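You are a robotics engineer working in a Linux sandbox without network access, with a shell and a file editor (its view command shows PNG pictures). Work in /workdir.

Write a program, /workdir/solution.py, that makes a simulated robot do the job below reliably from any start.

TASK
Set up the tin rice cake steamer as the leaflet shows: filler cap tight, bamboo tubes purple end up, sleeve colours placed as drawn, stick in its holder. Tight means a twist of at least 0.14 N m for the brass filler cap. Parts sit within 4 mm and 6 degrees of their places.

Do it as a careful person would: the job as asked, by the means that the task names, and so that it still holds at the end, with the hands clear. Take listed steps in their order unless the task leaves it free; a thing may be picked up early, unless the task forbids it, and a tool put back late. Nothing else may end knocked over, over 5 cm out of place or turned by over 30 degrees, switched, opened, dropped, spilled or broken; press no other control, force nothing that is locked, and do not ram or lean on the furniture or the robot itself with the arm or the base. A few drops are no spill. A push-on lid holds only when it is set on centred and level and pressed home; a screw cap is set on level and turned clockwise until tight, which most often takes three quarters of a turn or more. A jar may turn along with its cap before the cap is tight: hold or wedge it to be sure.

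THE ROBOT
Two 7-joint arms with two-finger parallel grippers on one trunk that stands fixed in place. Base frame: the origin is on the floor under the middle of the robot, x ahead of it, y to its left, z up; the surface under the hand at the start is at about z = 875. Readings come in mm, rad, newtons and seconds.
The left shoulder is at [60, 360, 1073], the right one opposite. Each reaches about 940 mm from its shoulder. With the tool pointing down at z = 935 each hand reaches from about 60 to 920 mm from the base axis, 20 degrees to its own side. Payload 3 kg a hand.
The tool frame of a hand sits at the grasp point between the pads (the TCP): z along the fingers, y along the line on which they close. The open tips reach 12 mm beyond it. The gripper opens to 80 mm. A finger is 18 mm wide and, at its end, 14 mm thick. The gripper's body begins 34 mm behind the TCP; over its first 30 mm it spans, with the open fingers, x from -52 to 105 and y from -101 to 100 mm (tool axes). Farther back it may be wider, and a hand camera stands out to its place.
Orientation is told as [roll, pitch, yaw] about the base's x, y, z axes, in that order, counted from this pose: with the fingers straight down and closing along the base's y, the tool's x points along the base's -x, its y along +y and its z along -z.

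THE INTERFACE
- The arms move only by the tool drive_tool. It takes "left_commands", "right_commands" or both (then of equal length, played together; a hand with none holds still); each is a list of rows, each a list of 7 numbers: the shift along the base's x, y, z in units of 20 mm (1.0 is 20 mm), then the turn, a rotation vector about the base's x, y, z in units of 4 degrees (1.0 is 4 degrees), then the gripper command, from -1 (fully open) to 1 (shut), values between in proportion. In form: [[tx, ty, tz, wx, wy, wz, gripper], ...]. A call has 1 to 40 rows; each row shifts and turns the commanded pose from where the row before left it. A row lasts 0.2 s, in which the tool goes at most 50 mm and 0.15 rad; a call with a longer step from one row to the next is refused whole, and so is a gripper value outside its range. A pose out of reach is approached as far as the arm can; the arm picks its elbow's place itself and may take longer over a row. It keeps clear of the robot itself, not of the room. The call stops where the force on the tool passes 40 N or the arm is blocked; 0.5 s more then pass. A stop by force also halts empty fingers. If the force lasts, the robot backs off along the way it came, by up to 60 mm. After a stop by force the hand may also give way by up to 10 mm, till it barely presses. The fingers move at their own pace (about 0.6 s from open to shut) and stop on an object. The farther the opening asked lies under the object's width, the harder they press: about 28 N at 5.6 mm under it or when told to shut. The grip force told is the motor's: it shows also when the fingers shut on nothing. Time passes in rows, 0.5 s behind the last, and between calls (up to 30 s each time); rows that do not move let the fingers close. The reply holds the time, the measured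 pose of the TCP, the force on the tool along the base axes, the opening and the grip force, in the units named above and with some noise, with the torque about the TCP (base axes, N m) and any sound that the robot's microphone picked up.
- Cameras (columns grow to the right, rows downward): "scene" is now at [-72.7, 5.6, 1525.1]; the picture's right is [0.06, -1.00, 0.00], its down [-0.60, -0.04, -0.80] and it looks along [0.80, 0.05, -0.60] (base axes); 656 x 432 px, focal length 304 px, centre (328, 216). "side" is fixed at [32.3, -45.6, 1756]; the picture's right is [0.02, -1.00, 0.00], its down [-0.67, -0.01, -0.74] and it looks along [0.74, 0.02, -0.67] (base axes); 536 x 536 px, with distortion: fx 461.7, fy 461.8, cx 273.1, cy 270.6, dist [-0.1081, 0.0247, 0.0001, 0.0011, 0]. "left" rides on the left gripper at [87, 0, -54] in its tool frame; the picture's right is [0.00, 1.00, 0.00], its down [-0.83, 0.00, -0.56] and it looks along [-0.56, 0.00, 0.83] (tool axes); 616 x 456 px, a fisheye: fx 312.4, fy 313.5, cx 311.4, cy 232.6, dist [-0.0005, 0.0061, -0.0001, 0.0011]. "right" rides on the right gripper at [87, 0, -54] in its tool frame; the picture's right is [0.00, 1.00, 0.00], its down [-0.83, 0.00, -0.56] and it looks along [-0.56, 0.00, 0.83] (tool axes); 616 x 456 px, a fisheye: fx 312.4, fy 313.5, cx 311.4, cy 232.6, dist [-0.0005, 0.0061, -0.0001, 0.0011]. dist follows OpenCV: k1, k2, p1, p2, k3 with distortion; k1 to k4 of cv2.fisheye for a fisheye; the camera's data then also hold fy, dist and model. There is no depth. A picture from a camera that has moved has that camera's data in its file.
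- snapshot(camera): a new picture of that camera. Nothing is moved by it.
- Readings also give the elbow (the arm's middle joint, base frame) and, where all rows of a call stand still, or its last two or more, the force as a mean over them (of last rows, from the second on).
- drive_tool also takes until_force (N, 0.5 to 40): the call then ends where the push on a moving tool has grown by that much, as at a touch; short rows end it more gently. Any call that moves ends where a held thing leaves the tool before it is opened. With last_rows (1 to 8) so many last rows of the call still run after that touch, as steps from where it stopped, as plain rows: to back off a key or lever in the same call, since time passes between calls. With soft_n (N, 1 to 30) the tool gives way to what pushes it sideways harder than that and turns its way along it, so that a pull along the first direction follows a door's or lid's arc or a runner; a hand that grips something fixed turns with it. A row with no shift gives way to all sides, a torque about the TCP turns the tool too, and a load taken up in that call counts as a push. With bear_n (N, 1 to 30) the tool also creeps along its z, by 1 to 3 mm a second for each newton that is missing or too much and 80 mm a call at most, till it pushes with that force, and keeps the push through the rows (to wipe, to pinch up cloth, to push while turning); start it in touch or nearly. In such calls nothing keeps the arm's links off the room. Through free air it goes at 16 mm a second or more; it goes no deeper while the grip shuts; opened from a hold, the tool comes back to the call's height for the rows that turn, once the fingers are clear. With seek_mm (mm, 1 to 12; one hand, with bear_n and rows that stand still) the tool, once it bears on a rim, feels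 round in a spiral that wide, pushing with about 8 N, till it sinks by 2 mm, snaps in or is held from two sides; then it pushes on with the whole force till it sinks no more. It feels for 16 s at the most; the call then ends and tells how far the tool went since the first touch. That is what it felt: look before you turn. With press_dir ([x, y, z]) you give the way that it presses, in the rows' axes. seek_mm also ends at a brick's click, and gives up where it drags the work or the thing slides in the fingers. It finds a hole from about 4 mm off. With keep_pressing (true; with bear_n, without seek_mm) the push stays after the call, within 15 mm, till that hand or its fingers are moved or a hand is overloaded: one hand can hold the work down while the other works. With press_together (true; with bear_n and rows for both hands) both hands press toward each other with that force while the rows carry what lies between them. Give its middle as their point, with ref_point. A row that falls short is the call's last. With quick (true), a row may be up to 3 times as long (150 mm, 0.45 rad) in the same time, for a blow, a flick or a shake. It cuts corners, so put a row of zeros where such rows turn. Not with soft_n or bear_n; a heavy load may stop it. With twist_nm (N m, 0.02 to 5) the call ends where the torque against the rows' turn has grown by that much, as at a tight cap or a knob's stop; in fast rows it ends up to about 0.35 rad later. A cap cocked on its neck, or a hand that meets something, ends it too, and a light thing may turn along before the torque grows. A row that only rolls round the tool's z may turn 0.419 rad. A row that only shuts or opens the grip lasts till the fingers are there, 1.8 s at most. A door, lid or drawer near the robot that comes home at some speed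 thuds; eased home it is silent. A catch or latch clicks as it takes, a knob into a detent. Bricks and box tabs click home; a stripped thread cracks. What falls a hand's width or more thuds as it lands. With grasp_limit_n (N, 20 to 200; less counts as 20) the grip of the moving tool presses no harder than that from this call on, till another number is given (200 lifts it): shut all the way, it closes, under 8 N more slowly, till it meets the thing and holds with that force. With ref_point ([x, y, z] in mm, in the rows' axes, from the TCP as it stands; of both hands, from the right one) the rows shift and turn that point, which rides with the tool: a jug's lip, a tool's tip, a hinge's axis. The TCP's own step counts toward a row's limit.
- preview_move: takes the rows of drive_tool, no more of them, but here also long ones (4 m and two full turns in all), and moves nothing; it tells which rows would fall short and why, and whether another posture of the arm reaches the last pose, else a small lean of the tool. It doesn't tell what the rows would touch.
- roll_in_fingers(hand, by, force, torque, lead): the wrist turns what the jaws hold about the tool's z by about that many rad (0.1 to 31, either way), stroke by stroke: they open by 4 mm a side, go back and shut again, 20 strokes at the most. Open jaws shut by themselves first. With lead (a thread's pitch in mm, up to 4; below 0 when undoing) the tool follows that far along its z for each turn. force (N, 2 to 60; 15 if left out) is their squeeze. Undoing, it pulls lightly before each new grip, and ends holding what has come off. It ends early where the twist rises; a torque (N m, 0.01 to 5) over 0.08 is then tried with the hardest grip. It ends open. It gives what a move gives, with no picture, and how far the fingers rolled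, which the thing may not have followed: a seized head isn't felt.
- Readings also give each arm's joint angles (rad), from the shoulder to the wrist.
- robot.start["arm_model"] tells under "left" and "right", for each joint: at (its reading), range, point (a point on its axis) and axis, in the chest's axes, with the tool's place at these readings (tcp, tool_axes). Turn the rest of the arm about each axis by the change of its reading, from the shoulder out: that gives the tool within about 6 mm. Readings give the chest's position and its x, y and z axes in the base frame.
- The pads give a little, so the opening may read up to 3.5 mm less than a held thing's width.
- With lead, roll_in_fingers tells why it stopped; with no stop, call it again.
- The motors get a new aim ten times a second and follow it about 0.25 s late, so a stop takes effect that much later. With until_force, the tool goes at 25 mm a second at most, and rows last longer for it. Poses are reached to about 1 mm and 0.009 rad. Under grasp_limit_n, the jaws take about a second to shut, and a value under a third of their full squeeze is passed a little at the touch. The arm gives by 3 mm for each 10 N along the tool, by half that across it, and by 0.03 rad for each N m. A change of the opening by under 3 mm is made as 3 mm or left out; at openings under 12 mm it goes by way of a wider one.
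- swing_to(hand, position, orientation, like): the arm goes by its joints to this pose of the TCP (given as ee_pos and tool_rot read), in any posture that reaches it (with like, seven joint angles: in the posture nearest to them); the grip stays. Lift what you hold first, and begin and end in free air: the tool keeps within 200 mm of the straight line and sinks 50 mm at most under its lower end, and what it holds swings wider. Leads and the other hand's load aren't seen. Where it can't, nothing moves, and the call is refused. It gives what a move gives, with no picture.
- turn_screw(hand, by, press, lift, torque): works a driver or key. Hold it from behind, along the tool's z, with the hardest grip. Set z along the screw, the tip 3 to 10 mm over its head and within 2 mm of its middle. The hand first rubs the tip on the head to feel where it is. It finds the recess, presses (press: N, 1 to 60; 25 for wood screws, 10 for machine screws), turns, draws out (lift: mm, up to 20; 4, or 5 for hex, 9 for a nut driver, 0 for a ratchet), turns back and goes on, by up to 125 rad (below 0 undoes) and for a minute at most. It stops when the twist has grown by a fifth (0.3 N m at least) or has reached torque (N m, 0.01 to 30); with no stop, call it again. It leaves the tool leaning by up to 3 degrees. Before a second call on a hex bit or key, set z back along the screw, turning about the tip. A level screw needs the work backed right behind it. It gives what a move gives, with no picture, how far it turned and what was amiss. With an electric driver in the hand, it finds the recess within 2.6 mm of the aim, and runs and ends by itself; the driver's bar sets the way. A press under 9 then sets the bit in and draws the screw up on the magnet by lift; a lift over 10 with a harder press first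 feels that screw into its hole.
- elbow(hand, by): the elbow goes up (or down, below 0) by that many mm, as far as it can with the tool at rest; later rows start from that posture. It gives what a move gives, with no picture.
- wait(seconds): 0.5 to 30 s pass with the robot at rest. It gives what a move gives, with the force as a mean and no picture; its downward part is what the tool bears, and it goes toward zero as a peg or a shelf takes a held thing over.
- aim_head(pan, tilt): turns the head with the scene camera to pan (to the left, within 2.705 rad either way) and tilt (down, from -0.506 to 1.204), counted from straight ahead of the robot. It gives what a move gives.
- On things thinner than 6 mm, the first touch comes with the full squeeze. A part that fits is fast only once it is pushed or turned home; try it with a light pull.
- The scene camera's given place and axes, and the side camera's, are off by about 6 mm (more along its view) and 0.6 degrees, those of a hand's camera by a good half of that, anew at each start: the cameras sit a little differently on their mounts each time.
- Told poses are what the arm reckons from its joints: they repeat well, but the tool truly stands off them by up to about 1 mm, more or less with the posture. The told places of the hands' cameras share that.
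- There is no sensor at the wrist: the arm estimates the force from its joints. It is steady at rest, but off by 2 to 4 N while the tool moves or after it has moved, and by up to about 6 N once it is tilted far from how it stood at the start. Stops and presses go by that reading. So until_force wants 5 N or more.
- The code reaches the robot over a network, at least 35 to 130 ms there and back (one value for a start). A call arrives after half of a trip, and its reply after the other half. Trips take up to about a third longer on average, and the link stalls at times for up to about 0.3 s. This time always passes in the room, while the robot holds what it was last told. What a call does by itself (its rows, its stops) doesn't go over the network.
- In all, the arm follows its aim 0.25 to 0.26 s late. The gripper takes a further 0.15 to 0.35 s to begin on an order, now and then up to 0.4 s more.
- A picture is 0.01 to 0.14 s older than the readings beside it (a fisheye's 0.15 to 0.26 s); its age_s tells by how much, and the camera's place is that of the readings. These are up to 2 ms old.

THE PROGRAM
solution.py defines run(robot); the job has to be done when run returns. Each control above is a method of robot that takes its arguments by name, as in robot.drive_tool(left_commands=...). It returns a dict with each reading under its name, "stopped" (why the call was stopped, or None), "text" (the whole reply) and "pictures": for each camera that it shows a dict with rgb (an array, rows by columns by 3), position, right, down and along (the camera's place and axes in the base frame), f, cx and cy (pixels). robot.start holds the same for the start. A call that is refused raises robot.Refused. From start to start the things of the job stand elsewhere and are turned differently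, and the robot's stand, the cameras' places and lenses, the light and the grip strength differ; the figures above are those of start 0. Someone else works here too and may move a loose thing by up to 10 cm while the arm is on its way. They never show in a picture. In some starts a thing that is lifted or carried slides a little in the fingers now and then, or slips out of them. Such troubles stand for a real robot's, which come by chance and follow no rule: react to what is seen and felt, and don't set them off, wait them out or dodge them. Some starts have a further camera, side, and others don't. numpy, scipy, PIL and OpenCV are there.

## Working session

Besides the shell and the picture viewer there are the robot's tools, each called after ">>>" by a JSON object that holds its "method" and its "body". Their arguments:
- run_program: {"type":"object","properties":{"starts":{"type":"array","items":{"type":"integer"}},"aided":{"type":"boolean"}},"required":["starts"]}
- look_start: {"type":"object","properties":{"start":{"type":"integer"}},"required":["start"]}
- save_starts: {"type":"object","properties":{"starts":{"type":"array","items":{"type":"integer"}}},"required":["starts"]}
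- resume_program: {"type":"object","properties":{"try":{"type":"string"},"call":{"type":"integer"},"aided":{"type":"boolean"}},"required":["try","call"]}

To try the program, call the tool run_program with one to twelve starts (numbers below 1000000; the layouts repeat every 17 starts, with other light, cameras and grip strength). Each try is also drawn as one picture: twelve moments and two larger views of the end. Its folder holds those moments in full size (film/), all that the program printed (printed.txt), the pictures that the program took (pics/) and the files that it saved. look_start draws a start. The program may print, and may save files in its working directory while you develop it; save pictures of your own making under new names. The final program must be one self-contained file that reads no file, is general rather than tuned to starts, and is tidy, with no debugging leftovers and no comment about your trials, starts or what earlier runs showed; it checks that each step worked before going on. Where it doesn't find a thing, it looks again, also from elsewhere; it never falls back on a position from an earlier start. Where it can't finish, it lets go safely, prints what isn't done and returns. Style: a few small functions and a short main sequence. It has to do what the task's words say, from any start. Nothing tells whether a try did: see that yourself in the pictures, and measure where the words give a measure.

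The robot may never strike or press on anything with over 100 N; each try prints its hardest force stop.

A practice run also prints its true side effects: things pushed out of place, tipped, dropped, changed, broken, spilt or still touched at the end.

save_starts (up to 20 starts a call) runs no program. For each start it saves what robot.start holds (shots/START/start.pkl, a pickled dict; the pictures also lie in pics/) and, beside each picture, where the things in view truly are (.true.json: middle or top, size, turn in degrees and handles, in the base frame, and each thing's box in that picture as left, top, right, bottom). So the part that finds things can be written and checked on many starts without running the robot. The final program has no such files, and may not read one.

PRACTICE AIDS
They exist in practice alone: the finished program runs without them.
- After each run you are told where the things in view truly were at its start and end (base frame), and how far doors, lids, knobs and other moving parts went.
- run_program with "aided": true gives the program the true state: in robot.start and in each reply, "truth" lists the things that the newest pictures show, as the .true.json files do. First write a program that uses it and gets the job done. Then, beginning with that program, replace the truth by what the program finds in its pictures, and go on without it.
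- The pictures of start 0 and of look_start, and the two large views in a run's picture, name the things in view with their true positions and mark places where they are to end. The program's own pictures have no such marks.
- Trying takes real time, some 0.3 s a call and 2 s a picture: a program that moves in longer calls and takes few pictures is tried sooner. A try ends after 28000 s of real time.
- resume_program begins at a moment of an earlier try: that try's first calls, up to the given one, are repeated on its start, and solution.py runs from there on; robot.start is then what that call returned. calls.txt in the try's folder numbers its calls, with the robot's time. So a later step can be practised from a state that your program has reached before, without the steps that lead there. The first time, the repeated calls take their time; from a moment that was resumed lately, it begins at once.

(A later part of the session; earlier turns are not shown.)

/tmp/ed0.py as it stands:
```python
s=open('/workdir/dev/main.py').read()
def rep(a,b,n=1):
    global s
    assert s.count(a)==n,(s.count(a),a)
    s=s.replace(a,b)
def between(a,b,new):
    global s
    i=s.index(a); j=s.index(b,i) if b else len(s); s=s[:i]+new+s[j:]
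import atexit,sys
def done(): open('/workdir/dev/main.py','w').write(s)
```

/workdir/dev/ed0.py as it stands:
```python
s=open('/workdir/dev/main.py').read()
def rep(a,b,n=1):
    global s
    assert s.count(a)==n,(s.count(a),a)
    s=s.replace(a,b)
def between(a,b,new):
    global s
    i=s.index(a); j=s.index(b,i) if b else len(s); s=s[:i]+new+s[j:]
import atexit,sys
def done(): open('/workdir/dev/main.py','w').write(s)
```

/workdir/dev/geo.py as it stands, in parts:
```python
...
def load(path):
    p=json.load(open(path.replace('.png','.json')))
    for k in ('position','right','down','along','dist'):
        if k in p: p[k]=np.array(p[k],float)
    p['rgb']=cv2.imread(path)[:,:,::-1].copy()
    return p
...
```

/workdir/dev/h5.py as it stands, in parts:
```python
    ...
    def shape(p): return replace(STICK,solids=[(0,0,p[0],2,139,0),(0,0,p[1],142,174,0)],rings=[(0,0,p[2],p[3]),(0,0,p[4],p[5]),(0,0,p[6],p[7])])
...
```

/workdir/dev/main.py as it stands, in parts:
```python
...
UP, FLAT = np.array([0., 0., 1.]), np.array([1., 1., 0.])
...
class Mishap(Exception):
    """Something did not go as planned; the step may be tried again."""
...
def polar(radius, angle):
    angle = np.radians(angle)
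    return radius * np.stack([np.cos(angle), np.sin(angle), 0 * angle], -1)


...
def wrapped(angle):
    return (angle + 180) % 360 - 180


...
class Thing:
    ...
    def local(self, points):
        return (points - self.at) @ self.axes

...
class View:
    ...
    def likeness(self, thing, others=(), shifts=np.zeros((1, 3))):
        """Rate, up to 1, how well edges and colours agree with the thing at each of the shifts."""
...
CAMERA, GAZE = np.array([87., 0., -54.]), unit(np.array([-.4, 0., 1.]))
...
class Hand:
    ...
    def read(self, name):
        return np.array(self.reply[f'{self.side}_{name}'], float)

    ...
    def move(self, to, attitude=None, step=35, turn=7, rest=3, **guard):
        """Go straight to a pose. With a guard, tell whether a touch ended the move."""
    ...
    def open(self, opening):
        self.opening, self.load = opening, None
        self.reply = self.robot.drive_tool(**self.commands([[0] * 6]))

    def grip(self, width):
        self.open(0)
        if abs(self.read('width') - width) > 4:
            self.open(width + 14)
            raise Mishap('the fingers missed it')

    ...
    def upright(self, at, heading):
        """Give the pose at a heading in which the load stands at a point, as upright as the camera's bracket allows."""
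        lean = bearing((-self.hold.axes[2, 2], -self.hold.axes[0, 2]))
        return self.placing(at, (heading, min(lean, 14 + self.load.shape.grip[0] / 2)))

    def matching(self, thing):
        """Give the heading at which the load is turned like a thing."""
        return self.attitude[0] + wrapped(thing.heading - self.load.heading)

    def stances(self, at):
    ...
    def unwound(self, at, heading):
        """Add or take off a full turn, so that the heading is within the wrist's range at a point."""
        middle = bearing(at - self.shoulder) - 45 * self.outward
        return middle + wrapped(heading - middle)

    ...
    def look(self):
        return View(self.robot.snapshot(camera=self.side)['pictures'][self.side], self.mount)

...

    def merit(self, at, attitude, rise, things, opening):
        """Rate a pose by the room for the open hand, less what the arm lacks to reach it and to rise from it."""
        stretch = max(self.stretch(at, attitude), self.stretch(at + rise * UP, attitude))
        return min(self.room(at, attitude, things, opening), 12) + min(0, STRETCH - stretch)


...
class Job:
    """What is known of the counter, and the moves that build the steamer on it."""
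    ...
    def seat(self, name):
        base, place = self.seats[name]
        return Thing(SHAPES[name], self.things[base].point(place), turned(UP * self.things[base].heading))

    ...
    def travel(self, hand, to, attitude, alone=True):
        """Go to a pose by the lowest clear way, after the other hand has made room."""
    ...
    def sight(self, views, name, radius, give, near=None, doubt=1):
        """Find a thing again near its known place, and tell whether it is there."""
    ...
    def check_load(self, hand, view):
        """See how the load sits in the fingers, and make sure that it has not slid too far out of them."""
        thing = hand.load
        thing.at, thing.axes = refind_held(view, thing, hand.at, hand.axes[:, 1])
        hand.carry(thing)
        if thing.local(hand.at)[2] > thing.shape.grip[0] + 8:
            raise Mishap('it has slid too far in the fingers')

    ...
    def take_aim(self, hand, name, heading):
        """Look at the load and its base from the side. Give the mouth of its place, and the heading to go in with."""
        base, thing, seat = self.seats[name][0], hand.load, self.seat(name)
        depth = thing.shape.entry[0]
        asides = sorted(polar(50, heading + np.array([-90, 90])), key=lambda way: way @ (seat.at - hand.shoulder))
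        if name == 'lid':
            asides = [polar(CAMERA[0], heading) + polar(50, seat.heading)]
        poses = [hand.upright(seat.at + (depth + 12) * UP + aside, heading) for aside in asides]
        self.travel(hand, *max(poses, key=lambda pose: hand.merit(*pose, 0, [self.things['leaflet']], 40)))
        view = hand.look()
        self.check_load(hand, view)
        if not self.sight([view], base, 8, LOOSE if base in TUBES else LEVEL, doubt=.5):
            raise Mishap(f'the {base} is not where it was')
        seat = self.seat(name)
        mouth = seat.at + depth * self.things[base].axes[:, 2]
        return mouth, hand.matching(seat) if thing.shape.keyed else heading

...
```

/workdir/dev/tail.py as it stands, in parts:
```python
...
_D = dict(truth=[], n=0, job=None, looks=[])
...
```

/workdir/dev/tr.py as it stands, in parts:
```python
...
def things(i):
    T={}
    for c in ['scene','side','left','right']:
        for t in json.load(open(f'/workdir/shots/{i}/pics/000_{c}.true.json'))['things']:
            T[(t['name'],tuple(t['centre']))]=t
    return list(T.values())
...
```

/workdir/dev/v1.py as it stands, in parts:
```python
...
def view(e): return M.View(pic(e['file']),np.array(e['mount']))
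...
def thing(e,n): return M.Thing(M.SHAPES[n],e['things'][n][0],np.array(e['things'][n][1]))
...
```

View /tmp/v.png

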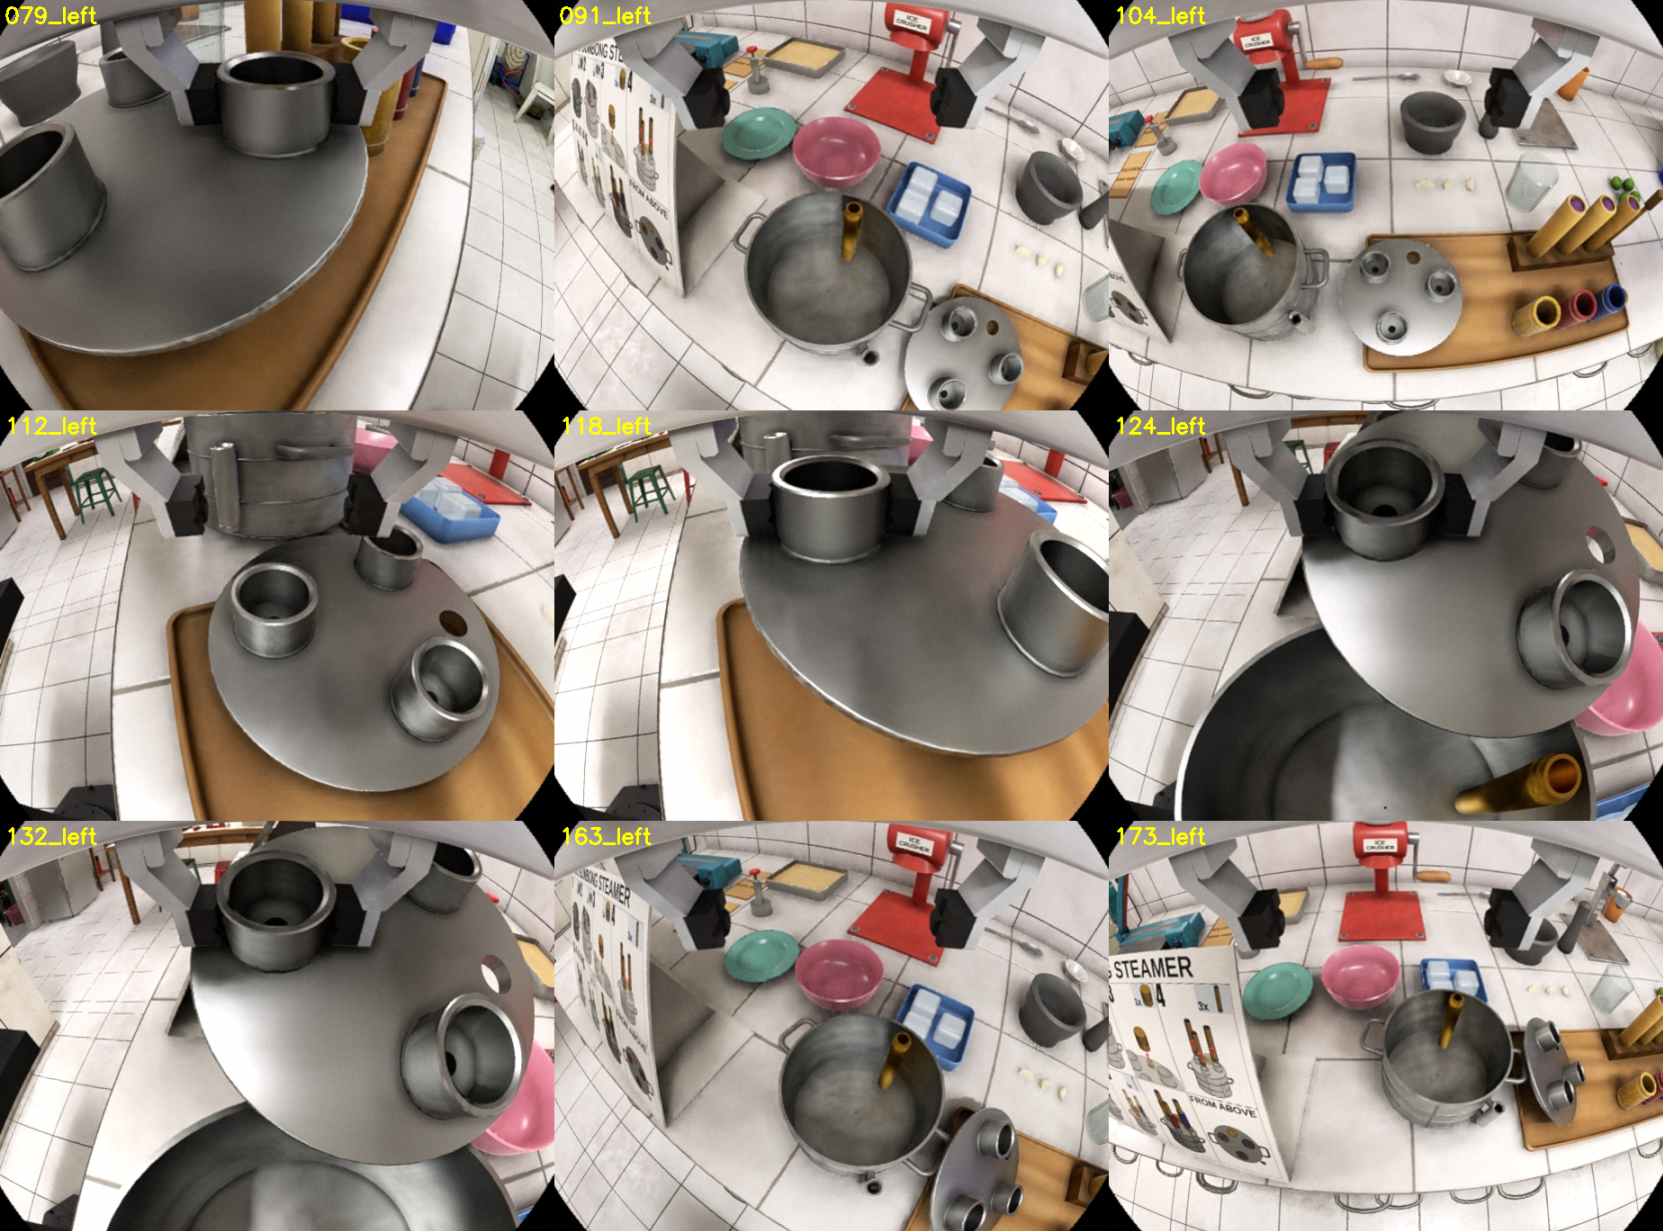

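```bash
cd /workdir; dev/py - <<'EOF'
import glob,re,collections,numpy as np
C=collections.Counter(); L=collections.defaultdict(list); runs=0; picks=collections.Counter(); late=[]
for f in sorted(glob.glob('/workdir/runs/0[2-5]*/out.txt')):
    if int(f.split('/')[-2][:3])<26: continue
    runs+=1; step=''
    for l in open(f):
        if l.startswith('STEP'): step=[w for w in ('lid','cap','tube','sleeve','stick','x') if w in l or w=='x'][0]
        m=re.match(r'\s+STOP (\w+) (\w+) (\[.*?\]) to (\[.*?\]).*held thing',l)
        if m:
            C[step,m[2]]+=1
            if m[2]!='pick': late.append((f.split('/')[-2],step,m[1],m[2],m[3],m[4]))
        m=re.match(r'\s+LOAD (\w+) #\d+ \w+ (-?[\d.]+)',l)
        if m and int(f.split('/')[-2][:3])>=42: L[m[1]].append(float(m[2]))
print(runs,C)
for x in late: print(x)
for k,v in L.items(): print(k,len(v),np.sort(v)[:12],np.median(v))
EOF
```

```text
112 Counter({('tube', 'pick'): 13, ('sleeve', 'pick'): 12, ('cap', 'pick'): 9, ('lid', 'pick'): 7, ('cap', 'travel'): 4, ('sleeve', 'travel'): 4, ('tube', 'travel'): 4, ('lid', 'travel'): 3})
('026_start6', 'cap', 'right', 'travel', '[ 631.  -307.2 1038.4]', '[ 631.  -306.5 1038.3]')
('026_start8', 'lid', 'left', 'travel', '[ 641.     9.2 1011.9]', '[ 640.    10.1 1012.1]')
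('026_start8', 'sleeve', 'right', 'travel', '[ 655.4   40.8 1025.4]', '[ 656.    54.2 1025. ]')
('029_start13', 'lid', 'left', 'travel', '[ 571.6  163.3 1030.7]', '[ 558.4  213.2 1035. ]')
('032_start9', 'cap', 'right', 'travel', '[ 624.7 -369.  1038.2]', '[ 625.2 -368.  1048.3]')
('038_start51', 'cap', 'left', 'travel', '[ 718.6    6.6 1035.6]', '[ 718.7    7.2 1043.2]')
('038_start57', 'cap', 'right', 'travel', '[ 632.5 -308.4 1042.3]', '[ 632.6 -308.6 1046.8]')
('038_start57', 'tube', 'right', 'travel', '[ 704.4  -68.7 1054.2]', '[ 671.9    7.9 1051.2]')
('042_start64', 'tube', 'left', 'travel', '[ 656.9  -48.  1078.9]', '[ 657.   -47.6 1077.9]')
('042_start69', 'sleeve', 'right', 'travel', '[711.4 -47.7 984.5]', '[716.5  10.6 983.9]')
('044_start67', 'lid', 'left', 'travel', '[ 648.9  -41.4 1002.2]', '[ 648.2  -41.2 1001.7]')
('044_start67', 'sleeve', 'right', 'travel', '[664.    3.4 983.6]', '[663.9   3.6 983.3]')
('044_start77', 'sleeve', 'right', 'travel', '[ 645.2 -109.6  984.6]', '[654.8 -48.7 983.1]')
('044_start82', 'tube', 'right', 'travel', '[ 727.2 -141.5 1051.4]', '[ 705.   -91.4 1050.2]')
('050_start85', 'tube', 'left', 'travel', '[ 715.1    7.7 1114.7]', '[ 714.6    8.1 1158.1]')
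lid 69 [0.49 0.51 0.51 0.52 0.52 0.52 0.53 0.53 0.53 0.53 0.54 0.54] 0.56
cap 92 [0.43 0.46 0.47 0.51 0.52 0.53 0.54 0.54 0.55 0.57 0.58 0.58] 0.67
tube 264 [0.38 0.55 0.58 0.59 0.6  0.62 0.64 0.64 0.65 0.65 0.65 0.65] 0.77
sleeve 260 [0.59 0.59 0.6  0.6  0.6  0.6  0.6  0.6  0.6  0.6  0.61 0.61] 0.66
stick 56 [0.6  0.6  0.6  0.6  0.61 0.61 0.62 0.62 0.62 0.62 0.62 0.62] 0.66
```

```bash
cd /workdir; dev/py - <<'EOF'
exec(open('/workdir/dev/ed0.py').read())
between('''        asides = sorted(polar(50, heading''','''        view = hand.look()
        self.check_load(hand, view)
        if not self.sight([view], base''','''        asides = sorted(polar(50, heading + np.array([-90, 90])), key=lambda way: way @ (seat.at - hand.shoulder))
        facing = heading
        if name == 'lid':       # with the camera over the boiler and the lid on the side away from the leaflet
            facing = seat.heading - 90
            asides = [polar(CAMERA[0], facing) + polar(50, seat.heading + facing - heading)]
        poses = [hand.upright(seat.at + (depth + 12) * UP + aside, facing) for aside in asides]
        self.travel(hand, *max(poses, key=lambda pose: hand.merit(*pose, 0, [self.things['leaflet']])))
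''')
rep("        return self.attitude[0] + wrapped(thing.heading - self.load.heading)\n","        return self.unwound(thing.at, self.attitude[0] + thing.heading - self.load.heading)\n")
rep('''    def merit(self, at, attitude, rise, things, opening):
        """Rate a pose by the room for the open hand, less''','''    def merit(self, at, attitude, rise, things, opening=None):
        """Rate a pose by the room for the hand, less''')
rep('''        if thing.local(hand.at)[2] > thing.shape.grip[0] + 8:
''','''        if thing.local(hand.at)[2] > thing.shape.grip[0] + 8 or view.likeness(thing)[0] < thing.shape.least / 2:
''')
done()
EOF
dev/build; awk 'length>120' dev/main.py; dev/py - <<'EOF'
import glob,re,collections,numpy as np
L=collections.defaultdict(list)
for f in sorted(glob.glob('/workdir/runs/0[3-5]*/out.txt')):
    if int(f.split('/')[-2][:3])<35: continue
    for l in open(f):
        m=re.match(r'\s+LOAD (\w+) #\d+ \w+ (-?[\d.]+)',l)
        if m and float(m[2])<.42: print(f.split('/')[-2],l.strip()[:140])
EOF
sed -n 66,92p runs/051_start101/calls.txt | tr '\n' ';'
```

```text
1052 dev/main.py
049_start84 LOAD tube #67 left 0.38 tcp in thing [  0.2   1.5 130.3] tilt 0.3 w 29.2 ERR [ 0.3 -0.7  3.2] tt 0
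66 116.2 s drive_tool;67 117.5 s drive_tool;68 119.6 s wait;69 120.7 s drive_tool;70 123.9 s drive_tool;71 124.6 s drive_tool;72 129.4 s drive_tool;73 131.2 s drive_tool;74 131.2 s snapshot;75 135.5 s drive_tool;76 136.3 s drive_tool;77 136.3 s snapshot;78 140.0 s drive_tool;79 142.6 s drive_tool;80 143.3 s drive_tool;81 143.4 s snapshot;82 146.4 s drive_tool;83 149.8 s drive_tool;84 150.6 s drive_tool;85 150.6 s snapshot;86 152.5 s drive_tool;87 153.3 s drive_tool;88 153.3 s snapshot;89 156.1 s preview_move;90 157.2 s drive_tool;91 160.8 s drive_tool;92 160.9 s snapshot;
```

```bash
cd /workdir; cat > dev/x_lid.py <<'EOF'


# ---- dev: let go of the lid on its way to the boiler
_aim = Job.take_aim
_lid = dict(done=False)
def take_aim(self, hand, name, heading):
    if not _lid['done']:
        _lid['done'] = True; rng = np.random.default_rng(int(abs(self.robot.start['left_ee_pos'][0]) * 10) + SEED)
        seat = self.seat(name); share = rng.uniform(*SHARES)
        to, att = hand.upright(seat.at + 36 * UP + polar(87, heading) + polar(50, seat.heading), heading)
        hand.move(hand.at * FLAT + to[2] * UP, step=25)
        hand.move(hand.at + share * (to - hand.at), hand.attitude + share * (np.array(att) - hand.attitude))
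        thing = hand.load; hand.open(80); thing.lost = True
        self.robot.wait(seconds=2); _D['truth'] = self.robot.snapshot(camera='left').get('truth', [])
        print('  DROPPED', round(share, 2), thing.at, [(t['centre'], t['tilt'], t['yaw']) for t in _D['truth'] if 'nozzle' in t['name'] or 'boiler' in t['name']])
        raise Mishap('dropped on purpose')
    return _aim(self, hand, name, heading)
Job.take_aim = take_aim
_steps = steps
def steps(job): return list(_steps(job))[:3]
TRIES = 4
EOF
(cat dev/main.py dev/tail.py; echo "SEED, SHARES = 0, (.2, 1)"; cat dev/x_lid.py) > solution.py; dev/py -c "import solution"
```

```text
(no output)
```

>>> {"method": "run_program", "body": {"starts": [84,85,86,87,88,89,90,91], "aided": true}}

```text
start 84: the program ran to its end; ended at 328 s after 190 calls; force stops 0; side effects: none; picture: runs/052_start84/film.png
truly, at the start (base frame, mm): tin steamer boiler middle [703.0, 236.0, 935.0], turned -87.0 degrees; tin nozzle lid middle [690.0, -12.0, 898.0], turned -55.0 degrees; bamboo tube middle [745.0, -163.0, 956.0], turned -90.0 degrees; cloth grip sleeve middle [642.0, -199.0, 916.0], turned -90.0 degrees; bamboo tube middle [745.0, -219.0, 956.0], turned -90.0 degrees; cloth grip sleeve middle [642.0, -263.0, 916.0], turned -90.0 degrees; bamboo tube middle [745.0, -275.0, 956.0], turned -90.0 degrees; cloth grip sleeve middle [642.0, -135.0, 916.0], turned -90.0 degrees; push stick middle [743.0, -321.0, 969.0], turned -90.0 degrees; brass filler cap middle [645.0, -317.0, 897.0], turned -90.0 degrees; steamer parts tray middle [690.0, -130.0, 892.0], turned -90.0 degrees
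truly, at the end (base frame, mm): tin steamer boiler middle [703.0, 236.0, 935.0], turned -87.0 degrees; tin nozzle lid middle [785.0, 73.0, 912.0], turned -80.0 degrees; bamboo tube middle [745.0, -163.0, 956.0], turned -90.0 degrees; cloth grip sleeve middle [642.0, -199.0, 916.0], turned -90.0 degrees; bamboo tube middle [745.0, -219.0, 956.0], turned -90.0 degrees; cloth grip sleeve middle [642.0, -263.0, 916.0], turned -90.0 degrees; bamboo tube middle [745.0, -275.0, 956.0], turned -90.0 degrees; cloth grip sleeve middle [642.0, -135.0, 916.0], turned -90.0 degrees; push stick middle [745.0, -321.0, 968.0], turned -90.0 degrees; brass filler cap middle [645.0, -317.0, 897.0], turned -90.0 degrees; steamer leaflet middle [691.0, 600.0, 1008.0], turned -92.0 degrees; steamer parts tray middle [690.0, -130.0, 892.0], turned -90.0 degrees
truly, parts that move: bowl cabinet left drawer slides from 0 (shut) to 328 (open) mm: 0 at the start, 0 to 0 on the way, 0 at the end; ice crusher lid turns from 0 (shut) to 110 (open) degrees: -0 at the start, -0 to -0 on the way, -0 at the end; bowl cabinet right drawer slides from 0 (shut) to 328 (open) mm: 0 at the start, 0 to 0 on the way, 0 at the end
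['put on the lid: cannot find the lid', 'While searching: the left hand cannot look there', 'put on the lid: cannot find the lid', 'While searching: the left hand cannot look there', 'put on the lid: cannot find the lid', 'Not done: put on the lid, and all that follows it.'] Not done: put on the lid, and all that follows it.

start 85: the program ran to its end; ended at 201 s after 115 calls; force stops 0; side effects: none; picture: runs/052_start85/film.png
truly, at the start (base frame, mm): tin steamer boiler middle [735.0, 253.0, 935.0], turned -95.0 degrees; tin nozzle lid middle [743.0, -6.0, 898.0], turned -53.0 degrees; bamboo tube middle [803.0, -155.0, 956.0], turned -88.0 degrees; cloth grip sleeve middle [701.0, -194.0, 916.0], turned -88.0 degrees; bamboo tube middle [805.0, -211.0, 956.0], turned -88.0 degrees; cloth grip sleeve middle [703.0, -258.0, 916.0], turned -88.0 degrees; bamboo tube middle [807.0, -267.0, 956.0], turned -88.0 degrees; cloth grip sleeve middle [699.0, -130.0, 916.0], turned -88.0 degrees; push stick middle [807.0, -313.0, 969.0], turned -88.0 degrees; brass filler cap middle [708.0, -312.0, 897.0], turned -88.0 degrees; steamer parts tray middle [747.0, -124.0, 892.0], turned -88.0 degrees; ice block middle [911.0, 188.0, 896.0], turned -180.0 degrees
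truly, at the end (base frame, mm): tin steamer boiler middle [735.0, 252.0, 935.0], turned -95.0 degrees; tin nozzle lid middle [734.0, 252.0, 990.0], turned -95.0 degrees; bamboo tube middle [803.0, -155.0, 956.0], turned -88.0 degrees; cloth grip sleeve middle [701.0, -194.0, 916.0], turned -88.0 degrees; bamboo tube middle [805.0, -211.0, 956.0], turned -88.0 degrees; cloth grip sleeve middle [703.0, -258.0, 916.0], turned -88.0 degrees; bamboo tube middle [807.0, -267.0, 956.0], turned -88.0 degrees; cloth grip sleeve middle [699.0, -130.0, 916.0], turned -88.0 degrees; push stick middle [808.0, -313.0, 968.0], turned -88.0 degrees; brass filler cap middle [708.0, -312.0, 897.0], turned -88.0 degrees; steamer leaflet middle [733.0, 616.0, 1008.0], turned -90.0 degrees
truly, parts that move: bowl cabinet left drawer slides from 0 (shut) to 328 (open) mm: 0 at the start, 0 to 0 on the way, 0 at the end; bowl cabinet right drawer slides from 0 (shut) to 328 (open) mm: 0 at the start, 0 to 0 on the way, 0 at the end
['put on the lid: dropped on purpose', 'The steamer is set up.'] POSTURE left [-0.653, -0.379, 0.506] [0.194, -0.333, -0.202] [ 520.1  380.1 1210.3] [-0.1  0.7]

start 86: the program ran to its end; ended at 348 s after 188 calls; force stops 0; side effects: none; picture: runs/052_start86/film.png
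truly, at the start (base frame, mm): tin steamer boiler middle [737.0, 242.0, 935.0], turned -86.0 degrees; tin nozzle lid middle [742.0, -6.0, 898.0], turned -54.0 degrees; bamboo tube middle [801.0, -156.0, 956.0], turned -89.0 degrees; cloth grip sleeve middle [698.0, -195.0, 916.0], turned -89.0 degrees; bamboo tube middle [802.0, -212.0, 956.0], turned -89.0 degrees; cloth grip sleeve middle [700.0, -259.0, 916.0], turned -89.0 degrees; bamboo tube middle [803.0, -268.0, 956.0], turned -89.0 degrees; cloth grip sleeve middle [697.0, -131.0, 916.0], turned -89.0 degrees; push stick middle [802.0, -314.0, 969.0], turned -89.0 degrees; brass filler cap middle [704.0, -312.0, 897.0], turned -89.0 degrees; steamer parts tray middle [745.0, -124.0, 892.0], turned -89.0 degrees; ice block middle [911.0, 188.0, 896.0], turned -180.0 degrees; drinking glass middle [910.0, -185.0, 918.0], turned -180.0 degrees; ice block middle [935.0, 140.0, 896.0], turned -180.0 degrees
truly, at the end (base frame, mm): tin steamer boiler middle [737.0, 242.0, 935.0], turned -86.0 degrees; tin nozzle lid middle [761.0, 63.0, 902.0], turned -78.0 degrees; bamboo tube middle [801.0, -156.0, 956.0], turned -89.0 degrees; cloth grip sleeve middle [698.0, -195.0, 916.0], turned -89.0 degrees; bamboo tube middle [802.0, -212.0, 956.0], turned -89.0 degrees; cloth grip sleeve middle [700.0, -259.0, 916.0], turned -89.0 degrees; bamboo tube middle [803.0, -268.0, 956.0], turned -89.0 degrees; cloth grip sleeve middle [697.0, -131.0, 916.0], turned -89.0 degrees; push stick middle [804.0, -314.0, 968.0], turned -89.0 degrees; brass filler cap middle [704.0, -312.0, 897.0], turned -89.0 degrees; steamer leaflet middle [727.0, 605.0, 1008.0], turned -91.0 degrees
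truly, parts that move: bowl cabinet left drawer slides from 0 (shut) to 328 (open) mm: 0 at the start, 0 to 0 on the way, 0 at the end; bowl cabinet right drawer slides from 0 (shut) to 328 (open) mm: 0 at the start, 0 to 0 on the way, 0 at the end
['put on the lid: dropped on purpose', 'put on the lid: it has slid too far in the fingers', 'put on the lid: it is no longer there', 'put on the lid: it has slid too far in the fingers', 'While putting it back: it came down on something', 'Not done: put on the lid, and all that follows it.'] POSTURE left [2.019, 0.538, -2.293] [0.206, -0.328, -0.211] [ 519.9  380.3 1209.5] [0.1 0.2]

start 87: the program ran to its end; ended at 347 s after 208 calls; force stops 0; side effects: none; picture: runs/052_start87/film.png
truly, at the start (base frame, mm): tin steamer boiler middle [662.0, 239.0, 935.0], turned -90.0 degrees; tin nozzle lid middle [688.0, -7.0, 898.0], turned -53.0 degrees; bamboo tube middle [748.0, -157.0, 956.0], turned -88.0 degrees; cloth grip sleeve middle [647.0, -196.0, 916.0], turned -88.0 degrees; bamboo tube middle [750.0, -213.0, 956.0], turned -88.0 degrees; cloth grip sleeve middle [649.0, -260.0, 916.0], turned -88.0 degrees; bamboo tube middle [752.0, -269.0, 956.0], turned -88.0 degrees; cloth grip sleeve middle [644.0, -132.0, 916.0], turned -88.0 degrees; push stick middle [752.0, -315.0, 969.0], turned -88.0 degrees; brass filler cap middle [653.0, -314.0, 897.0], turned -88.0 degrees; steamer parts tray middle [692.0, -125.0, 892.0], turned -88.0 degrees; calamansi middle [849.0, -457.0, 889.0], turned -101.0 degrees
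truly, at the end (base frame, mm): tin steamer boiler middle [662.0, 239.0, 935.0], turned -90.0 degrees; tin nozzle lid middle [726.0, 144.0, 953.0], turned -109.0 degrees; bamboo tube middle [748.0, -157.0, 956.0], turned -88.0 degrees; cloth grip sleeve middle [647.0, -196.0, 916.0], turned -88.0 degrees; bamboo tube middle [750.0, -213.0, 956.0], turned -88.0 degrees; cloth grip sleeve middle [649.0, -260.0, 916.0], turned -88.0 degrees; bamboo tube middle [752.0, -269.0, 956.0], turned -88.0 degrees; cloth grip sleeve middle [644.0, -132.0, 916.0], turned -88.0 degrees; push stick middle [753.0, -315.0, 968.0], turned -88.0 degrees; brass filler cap middle [653.0, -314.0, 897.0], turned -88.0 degrees; steamer leaflet middle [682.0, 610.0, 1008.0], turned -93.0 degrees; steamer parts tray middle [692.0, -125.0, 892.0], turned -88.0 degrees
truly, parts that move: bowl cabinet left drawer slides from 0 (shut) to 328 (open) mm: 0 at the start, 0 to 0 on the way, 0 at the end; bowl cabinet right drawer slides from 0 (shut) to 328 (open) mm: 0 at the start, 0 to 0 on the way, 0 at the end; ice crusher lid turns from 0 (shut) to 110 (open) degrees: -0 at the start, -0 to -0 on the way, -0 at the end
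['put on the lid: dropped on purpose', 'put on the lid: cannot find the lid', 'put on the lid: cannot find the lid', 'put on the lid: cannot find the lid', 'Not done: put on the lid, and all that follows it.'] Not done: put on the lid, and all that follows it.

start 88: the program ran to its end; ended at 314 s after 189 calls; force stops 0; side effects: none; picture: runs/052_start88/film.png
truly, at the start (base frame, mm): tin steamer boiler middle [738.0, 192.0, 935.0], turned -85.0 degrees; tin nozzle lid middle [740.0, -62.0, 898.0], turned -55.0 degrees; bamboo tube middle [795.0, -213.0, 956.0], turned -90.0 degrees; cloth grip sleeve middle [692.0, -249.0, 916.0], turned -90.0 degrees; bamboo tube middle [795.0, -269.0, 956.0], turned -90.0 degrees; cloth grip sleeve middle [692.0, -313.0, 916.0], turned -90.0 degrees; bamboo tube middle [795.0, -325.0, 956.0], turned -90.0 degrees; cloth grip sleeve middle [692.0, -185.0, 916.0], turned -90.0 degrees; push stick middle [793.0, -372.0, 969.0], turned -90.0 degrees; brass filler cap middle [695.0, -367.0, 897.0], turned -90.0 degrees; steamer parts tray middle [740.0, -180.0, 892.0], turned -90.0 degrees
truly, at the end (base frame, mm): tin steamer boiler middle [738.0, 192.0, 935.0], turned -85.0 degrees; tin nozzle lid middle [782.0, 19.0, 935.0], turned -77.0 degrees; bamboo tube middle [795.0, -213.0, 956.0], turned -90.0 degrees; cloth grip sleeve middle [692.0, -249.0, 916.0], turned -90.0 degrees; bamboo tube middle [795.0, -269.0, 956.0], turned -90.0 degrees; cloth grip sleeve middle [692.0, -313.0, 916.0], turned -90.0 degrees; bamboo tube middle [795.0, -325.0, 956.0], turned -90.0 degrees; cloth grip sleeve middle [692.0, -185.0, 916.0], turned -90.0 degrees; push stick middle [795.0, -371.0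, 968.0], turned -90.0 degrees; brass filler cap middle [695.0, -367.0, 897.0], turned -90.0 degrees; steamer leaflet middle [744.0, 567.0, 1008.0], turned -92.0 degrees; steamer parts tray middle [740.0, -180.0, 892.0], turned -90.0 degrees
truly, parts that move: bowl cabinet left drawer slides from 0 (shut) to 328 (open) mm: 0 at the start, 0 to 0 on the way, 0 at the end; ice crusher lid turns from 0 (shut) to 110 (open) degrees: -0 at the start, -0 to -0 on the way, -0 at the end; bowl cabinet right drawer slides from 0 (shut) to 328 (open) mm: 0 at the start, 0 to 0 on the way, 0 at the end
['While searching: the left hand cannot look there', 'put on the lid: cannot find the lid', 'While searching: the left hand cannot look there', 'While searching: the left hand cannot look there', 'put on the lid: cannot find the lid', 'Not done: put on the lid, and all that follows it.'] Not done: put on the lid, and all that follows it.

start 89: the program ran to its end; ended at 306 s after 189 calls; force stops 0; side effects: none; picture: runs/052_start89/film.png
truly, at the start (base frame, mm): tin steamer boiler middle [670.0, 188.0, 935.0], turned -83.0 degrees; tin nozzle lid middle [688.0, -63.0, 898.0], turned -58.0 degrees; bamboo tube middle [736.0, -216.0, 956.0], turned -93.0 degrees; cloth grip sleeve middle [631.0, -247.0, 916.0], turned -93.0 degrees; bamboo tube middle [733.0, -272.0, 956.0], turned -93.0 degrees; cloth grip sleeve middle [628.0, -311.0, 916.0], turned -93.0 degrees; bamboo tube middle [730.0, -328.0, 956.0], turned -93.0 degrees; cloth grip sleeve middle [634.0, -183.0, 916.0], turned -93.0 degrees; push stick middle [726.0, -374.0, 969.0], turned -93.0 degrees; brass filler cap middle [628.0, -365.0, 897.0], turned -93.0 degrees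; steamer parts tray middle [682.0, -181.0, 892.0], turned -93.0 degrees
truly, at the end (base frame, mm): tin steamer boiler middle [670.0, 188.0, 935.0], turned -83.0 degrees; tin nozzle lid middle [730.0, 20.0, 935.0], turned -70.0 degrees; bamboo tube middle [736.0, -216.0, 956.0], turned -93.0 degrees; cloth grip sleeve middle [631.0, -247.0, 916.0], turned -93.0 degrees; bamboo tube middle [733.0, -272.0, 956.0], turned -93.0 degrees; cloth grip sleeve middle [628.0, -311.0, 916.0], turned -93.0 degrees; bamboo tube middle [730.0, -328.0, 956.0], turned -93.0 degrees; cloth grip sleeve middle [634.0, -183.0, 916.0], turned -93.0 degrees; push stick middle [728.0, -374.0, 968.0], turned -93.0 degrees; brass filler cap middle [628.0, -365.0, 897.0], turned -93.0 degrees; steamer leaflet middle [678.0, 578.0, 1008.0], turned -87.0 degrees; steamer parts tray middle [682.0, -181.0, 892.0], turned -93.0 degrees
truly, parts that move: bowl cabinet left drawer slides from 0 (shut) to 328 (open) mm: 0 at the start, 0 to 0 on the way, 0 at the end; bowl cabinet right drawer slides from 0 (shut) to 328 (open) mm: 0 at the start, 0 to 0 on the way, 0 at the end; ice crusher lid turns from 0 (shut) to 110 (open) degrees: -0 at the start, -0 to -0 on the way, -0 at the end
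['put on the lid: cannot find the lid', 'While searching: the left hand cannot look there', 'put on the lid: cannot find the lid', 'While searching: the left hand cannot look there', 'put on the lid: cannot find the lid', 'Not done: put on the lid, and all that follows it.'] Not done: put on the lid, and all that follows it.

start 90: the program ran to its end; ended at 311 s after 189 calls; force stops 0; side effects: none; picture: runs/052_start90/film.png
truly, at the start (base frame, mm): tin steamer boiler middle [696.0, 241.0, 935.0], turned -87.0 degrees; tin nozzle lid middle [698.0, -4.0, 898.0], turned -59.0 degrees; bamboo tube middle [741.0, -159.0, 956.0], turned -94.0 degrees; cloth grip sleeve middle [636.0, -187.0, 916.0], turned -94.0 degrees; bamboo tube middle [737.0, -215.0, 956.0], turned -94.0 degrees; cloth grip sleeve middle [631.0, -250.0, 916.0], turned -94.0 degrees; bamboo tube middle [732.0, -270.0, 956.0], turned -94.0 degrees; cloth grip sleeve middle [640.0, -123.0, 916.0], turned -94.0 degrees; push stick middle [727.0, -316.0, 969.0], turned -94.0 degrees; brass filler cap middle [629.0, -304.0, 897.0], turned -94.0 degrees; steamer parts tray middle [689.0, -122.0, 892.0], turned -94.0 degrees; drinking glass middle [860.0, -185.0, 918.0], turned -180.0 degrees; calamansi middle [849.0, -457.0, 889.0], turned -101.0 degrees
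truly, at the end (base frame, mm): tin steamer boiler middle [696.0, 241.0, 935.0], turned -87.0 degrees; tin nozzle lid middle [731.0, 78.0, 938.0], turned -75.0 degrees; bamboo tube middle [741.0, -159.0, 956.0], turned -94.0 degrees; cloth grip sleeve middle [636.0, -187.0, 916.0], turned -94.0 degrees; bamboo tube middle [737.0, -215.0, 956.0], turned -94.0 degrees; cloth grip sleeve middle [631.0, -250.0, 916.0], turned -94.0 degrees; bamboo tube middle [732.0, -270.0, 956.0], turned -94.0 degrees; cloth grip sleeve middle [640.0, -123.0, 916.0], turned -94.0 degrees; push stick middle [729.0, -316.0, 968.0], turned -94.0 degrees; brass filler cap middle [629.0, -304.0, 897.0], turned -94.0 degrees; steamer leaflet middle [683.0, 603.0, 1008.0], turned -87.0 degrees; steamer parts tray middle [689.0, -122.0, 892.0], turned -94.0 degrees
truly, parts that move: bowl cabinet left drawer slides from 0 (shut) to 328 (open) mm: 0 at the start, 0 to 0 on the way, 0 at the end; bowl cabinet right drawer slides from 0 (shut) to 328 (open) mm: 0 at the start, 0 to 0 on the way, 0 at the end; ice crusher lid turns from 0 (shut) to 110 (open) degrees: -0 at the start, -0 to -0 on the way, -0 at the end
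['put on the lid: cannot find the lid', 'While searching: the left hand cannot look there', 'put on the lid: cannot find the lid', 'While searching: the left hand cannot look there', 'put on the lid: cannot find the lid', 'Not done: put on the lid, and all that follows it.'] Not done: put on the lid, and all that follows it.

start 91: the program ran to its end; ended at 209 s after 114 calls; force stops 0; side effects: none; picture: runs/052_start91/film.png
truly, at the start (base frame, mm): tin steamer boiler middle [657.0, 251.0, 935.0], turned -91.0 degrees; tin nozzle lid middle [698.0, -5.0, 898.0], turned -59.0 degrees; bamboo tube middle [743.0, -159.0, 956.0], turned -94.0 degrees; cloth grip sleeve middle [637.0, -188.0, 916.0], turned -94.0 degrees; bamboo tube middle [739.0, -215.0, 956.0], turned -94.0 degrees; cloth grip sleeve middle [633.0, -252.0, 916.0], turned -94.0 degrees; bamboo tube middle [735.0, -271.0, 956.0], turned -94.0 degrees; cloth grip sleeve middle [642.0, -124.0, 916.0], turned -94.0 degrees; push stick middle [730.0, -317.0, 969.0], turned -94.0 degrees; brass filler cap middle [632.0, -306.0, 897.0], turned -94.0 degrees; steamer parts tray middle [690.0, -122.0, 892.0], turned -94.0 degrees; ice block middle [861.0, 188.0, 896.0], turned 180.0 degrees
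truly, at the end (base frame, mm): tin steamer boiler middle [655.0, 251.0, 935.0], turned -93.0 degrees; tin nozzle lid middle [655.0, 252.0, 990.0], turned -95.0 degrees; bamboo tube middle [743.0, -159.0, 956.0], turned -94.0 degrees; cloth grip sleeve middle [637.0, -188.0, 916.0], turned -94.0 degrees; bamboo tube middle [739.0, -215.0, 956.0], turned -94.0 degrees; cloth grip sleeve middle [633.0, -252.0, 916.0], turned -94.0 degrees; bamboo tube middle [735.0, -271.0, 956.0], turned -94.0 degrees; cloth grip sleeve middle [642.0, -124.0, 916.0], turned -94.0 degrees; push stick middle [732.0, -317.0, 968.0], turned -94.0 degrees; brass filler cap middle [632.0, -306.0, 897.0], turned -94.0 degrees; steamer leaflet middle [674.0, 617.0, 1008.0], turned -92.0 degrees; steamer parts tray middle [690.0, -122.0, 892.0], turned -94.0 degrees
truly, parts that move: bowl cabinet left drawer slides from 0 (shut) to 328 (open) mm: 0 at the start, 0 to 0 on the way, 0 at the end; baking cabinet right drawer slides from 0 (shut) to 328 (open) mm: 0 at the start, 0 to 0 on the way, 0 at the end; bowl cabinet right drawer slides from 0 (shut) to 328 (open) mm: 0 at the start, 0 to 0 on the way, 0 at the end
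['put on the lid: dropped on purpose', 'The steamer is set up.'] The steamer is set up.
```

```bash
cd /workdir; grep DROPPED runs/052_*/out.txt | cut -c10-260; grep -v "SEE \(stick\|tube\|sleeve\|cap\)" runs/052_start86/out.txt | sed -n '/DROPPED/,$p' | cut -c1-200 | head -50; dev/py - <<'EOF'
import cv2,numpy as np,json,glob
ims=[]
for s in (84,86,87,88,89,90):
    L=json.load(open(f'/workdir/runs/052_start{s}/log.json'))
    fs=[f for f in sorted(glob.glob(f'/workdir/runs/052_start{s}/pics/*.json')) if '000_' not in f]
    e=[e for e in L if 'lookouts' in e['caller'] and e['n']>12][0]
    f=[f for f in fs if np.allclose(json.load(open(f))['position'],e['cam'],atol=.2)][0]
    ims.append(cv2.putText(cv2.rotate(cv2.imread(f[:-4]+'png'),cv2.ROTATE_180),str(s),(5,25),0,.8,(0,255,255),2))
cv2.imwrite('/tmp/v.png',cv2.resize(np.vstack([np.hstack(ims[i:i+3]) for i in (0,3)]),None,fx=.95,fy=.95,interpolation=cv2.INTER_AREA))
EOF
```

```text
start84/out.txt:  DROPPED 0.9 [ 751.6  134.6 1009.1] [([703.0, 236.0, 935.0], 0, -87.0), ([785.0, 73.0, 912.0], 10, -80.0)]
start85/out.txt:  DROPPED 0.34 [ 757.3   52.2 1009. ] [([735.0, 253.0, 935.0], 0, -95.0), ([758.0, 51.0, 902.0], 3, -67.0)]
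start86/out.txt:  DROPPED 0.36 [ 763.2   53.8 1008.9] [([737.0, 242.0, 935.0], 0, -86.0), ([761.0, 58.0, 902.0], 3, -66.0)]
start87/out.txt:  DROPPED 0.99 [ 710.8  150.  1009. ] [([662.0, 239.0, 935.0], 0, -90.0), ([726.0, 144.0, 953.0], 62, -109.0)]
start88/out.txt:  DROPPED 0.7 [ 780.3   57.3 1009. ] [([738.0, 192.0, 935.0], 0, -85.0), ([782.0, 19.0, 935.0], 33, -77.0)]
start89/out.txt:  DROPPED 0.82 [ 722.1   77.4 1009.1] [([670.0, 188.0, 935.0], 0, -83.0), ([730.0, 20.0, 935.0], 32, -70.0)]
start90/out.txt:  DROPPED 0.59 [ 730.8   92.  1009. ] [([696.0, 241.0, 935.0], 0, -87.0), ([731.0, 78.0, 938.0], 36, -75.0)]
start91/out.txt:  DROPPED 0.89 [ 705.9  144.5 1009. ] [([657.0, 251.0, 935.0], 0, -91.0), ([731.0, 89.0, 904.0], 0, -83.0)]
  DROPPED 0.36 [ 763.2   53.8 1008.9] [([737.0, 242.0, 935.0], 0, -86.0), ([761.0, 58.0, 902.0], 3, -66.0)]
put on the lid: dropped on purpose
   SEE boiler #19 left r14 0.76 by sight [738.  242.8 874.9] d[ 0.1 -0.  -0.1] tilt 0.0 ERR [ 1.   0.8 -0.1] tt 0 dyaw -1.1 0.1s
   SEE boiler #19 left r14 0.59 by sight [737.6 246.2 875. ] d[-0.3  3.4 -0. ] tilt 0.0 ERR [ 0.6  4.2 -0. ] tt 0 dyaw -4.6 0.1s
   SEE boiler #19 left r14 0.53 by sight [738.1 242.8 874.9] d[ 0.1 -0.  -0.1] tilt 0.0 ERR [ 1.1  0.8 -0.1] tt 0 dyaw 5.1 0.1s
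   SEE rim #22 left r300 0.67 by search [762.3  58.8 881.8] d tilt 0.4  1.0s
   SEE lid #22 left r3 0.59 by search [762.3  58.8 883.4] d[-0.1 -0.1  1.6] tilt 1.2 ERR [ 1.2  0.4 -1.6] tt 3 dyaw -0.2 1.7s
   CHOOSE left [716.4  38.1 908.7] [113.8  10. ] room 20.3 stretch 681
   SEE lid #24 left r14 0.70 by sight [761.1  60.6 884.8] d[-1.1  1.9  1.4] tilt 2.9 ERR [ 0.1  1.8 -0.2] tt 3 dyaw -0.2 0.0s
   SEE lid #24 left r14 0.41 LOW by sight [763.5  62.8 883.7] d[1.2 4.  0.3] tilt 1.4 ERR [ 2.4  4.4 -1.3] tt 3 dyaw -4.4 0.0s
   SEE lid #24 left r14 0.39 LOW by sight [759.9  63.4 884.9] d[-2.4  4.7  1.5] tilt 1.7 ERR [-1.4  5.  -0.1] tt 3 dyaw 4.7 0.0s
   SHORT left pick [715.1  39.  952.7] to [715.3  39.2 954.6] [113.2   9.9] F [-1.4 -3.3 -5.4] w 39.0  [1.127, 1.232, -1.309, 1.11, 0.998, 1.578, 2.061]
   LOAD lid #25 left 0.59 tcp in thing [-1.6 50.8 25.4] tilt 2.6 w 39.0 ERR [ 0.   1.8 -0.4] tt 3 dyaw -0.8
   CHOOSE left [687.4 238.6 998.2] [92.9  7.3] room 109.6 stretch 583
   SHORT left travel [ 744.2  157.4 1035.9] to [ 743.2  157.5 1034.2] [-86.9   7.5] F [-0.5 -1.6 -4.5] w 39.0  [0.944, 0.775, -1.004, 1.381, 0.787, 1.342, -1.623]
  MISHAP check_load: it has slid too far in the fingers
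put on the lid: it has slid too far in the fingers
   STOP left put_down [717.2  37.5 912.5] to [716.4  38.5 886.5] [113.9   9.8] F [-0.8 -2.2 -2.9] w 39.0 stopped in row 13 (left hand): the force on t 
   SEE boiler #27 left r14 0.77 by sight [738.3 242.7 874.9] d[ 0.2 -0.1 -0.1] tilt 0.0 ERR [ 1.3  0.7 -0.1] tt 0 dyaw -0.7 0.1s
   SEE boiler #27 left r14 0.77 by sight [738.3 242.7 874.9] d[ 0.2 -0.1 -0.1] tilt 0.0 ERR [ 1.3  0.7 -0.1] tt 0 dyaw -0.8 0.1s
   SEE boiler #27 left r14 0.54 by sight [738.3 242.7 874.9] d[ 0.3 -0.1 -0.1] tilt 0.0 ERR [ 1.3  0.7 -0.1] tt 0 dyaw 5.6 0.1s
   POSTURE left [1.585, 0.915, -2.143] [0.202, -0.326, -0.208] [ 519.9  380.2 1210.5] [-0.3  0.1]
   SEE lid #29 right r8 0.58 by sight [761.4  49.4 892.9] d[ -0.6 -10.3  -0. ] tilt 1.9 ERR [-2.5 -5.2  6.9] tt 4 dyaw 0.9 0.0s
   SEE lid #29 right r8 0.58 by sight [761.3  49.2 892.9] d[ -0.7 -10.4  -0. ] tilt 1.9 ERR [-2.5 -5.3  6.9] tt 4 dyaw 0.3 0.0s
   SEE lid #29 right r8 0.57 by sight [761.7  49.6 893. ] d[ -0.3 -10.1   0. ] tilt 1.9 ERR [-2.1 -4.9  6.9] tt 4 dyaw 1.7 0.0s
   CHOOSE left [716.5  38.6 918.7] [113.9  10. ] room 30.4 stretch 683
   SEE lid #30 left r14 0.40 LOW by sight [761.9  50.2 892.8] d[-0.1 -9.4 -0.2] tilt 1.9 ERR [-1.9 -4.3  6.8] tt 4 dyaw 2.1 0.0s
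   SEE lid #30 left r14 0.36 LOW by sight [760.2  54.2 892.5] d[-1.8 -5.4 -0.4] tilt 1.8 ERR [-3.8 -0.3  6.5] tt 4 dyaw -3.2 0.0s
   SEE lid #30 left r14 0.26 LOW by sight [760.3  54.6 892.9] d[-1.7 -5.1 -0.1] tilt 1.5 ERR [-3.5  0.1  6.9] tt 4 dyaw 8.0 0.0s
put on the lid: it is no longer there
   SHORT left clear_hands [ 716.    37.7 1021.6] to [ 716.5   38.6 1023.7] [113.5  10.2] F [-0.2 -2.6 -3.7] w 65.0  [1.077, 1.248, -1.477, 0.958, 1.096, 1.766, 2.073]
   SHORT left travel [ 735.   256.2 1172. ] to [ 733.7  255.2 1171.6] [-69.9  -0.3] F [-0.8 -0.9 -3.2] w 79.8  [0.897, 0.742, -1.237, 1.185, 0.689, 1.644, -1.395]
   SEE boiler #31 left r14 0.75 by sight [738.  242.7 874.9] d[-0.3  0.  -0.1] tilt 0.0 ERR [ 1.   0.7 -0.1] tt 0 dyaw -0.7 0.1s
   SEE boiler #31 left r14 0.75 by sight [738.  242.7 874.9] d[-0.3  0.  -0.1] tilt 0.0 ERR [ 1.   0.7 -0.1] tt 0 dyaw -0.7 0.1s
   SEE boiler #31 left r14 0.58 by sight [738.  242.7 874.9] d[-0.3  0.  -0.1] tilt 0.0 ERR [ 1.   0.7 -0.1] tt 0 dyaw 4.0 0.1s
   POSTURE left [1.646, 0.838, -2.152] [0.201, -0.325, -0.209] [ 519.7  380.2 1210.2] [0. 0.]
   SEE rim #34 left r300 0.59 by search [765.2  54.8 881.4] d tilt 0.2  1.0s
   SEE lid #34 left r3 0.57 by search [765.3  54.8 884.6] d[0.1 0.1 3.2] tilt 1.5 ERR [ 1.   0.5 -1.4] tt 4 dyaw -0.7 1.6s
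   CHOOSE left [718.2  36.2 909.4] [111.3  10. ] room 21.0 stretch 682
   SEE lid #36 left r14 0.68 by sight [764.2  56.7 885.9] d[-1.1  1.8  1.3] tilt 3.7 ERR [-0.3  1.6 -0.1] tt 4 dyaw -0.3 0.0s
   SEE lid #36 left r14 0.36 LOW by sight [766.6  57.6 885.7] d[1.4 2.7 1.1] tilt 1.9 ERR [ 2.3  3.1 -0.3] tt 4 dyaw -5.0 0.0s
   SEE lid #36 left r14 0.45 by sight [764.3  56.4 885.9] d[-1.   1.6  1.3] tilt 2.9 ERR [-0.1  1.7 -0.1] tt 4 dyaw 3.5 0.0s
   LOAD lid #37 left 0.38 tcp in thing [-1.3 50.  25.9] tilt 3.2 w 39.0 ERR [0.1 1.8 3. ] tt 1 dyaw -0.3
   CHOOSE left [687.5 238.5 997.5] [93.3  7.1] room 109.1 stretch 583
  MISHAP check_load: it has slid too far in the fingers
put on the lid: it has slid too far in the fingers
   STOP left put_down [717.1  38.5 942.4] to [717.   39.4 891.3] [111.8  10.3] F [-0.2 -3.1 -3.1] w 38.7 stopped in row 4 (left hand): the force on th 
   STOP left put_down [719.   39.7 942.1] to [718.8  39.4 891.3] [111.9  10. ] F [-1.1 -3.4 -3.4] w 38.7 stopped in row 4 (left hand): the force on th 
   STOP left put_down [715.1  39.3 942.4] to [715.2  39.4 891.3] [111.3   9.8] F [-1.6 -1.9 -2.4] w 38.7 stopped in row 5 (left hand): the force on th 
   STOP left put_down [717.1  40.8 942.3] to [717.   41.2 891.3] [111.8  10. ] F [-1.6 -3.2 -3.8] w 38.7 stopped in row 4 (left hand): the force on th 
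```

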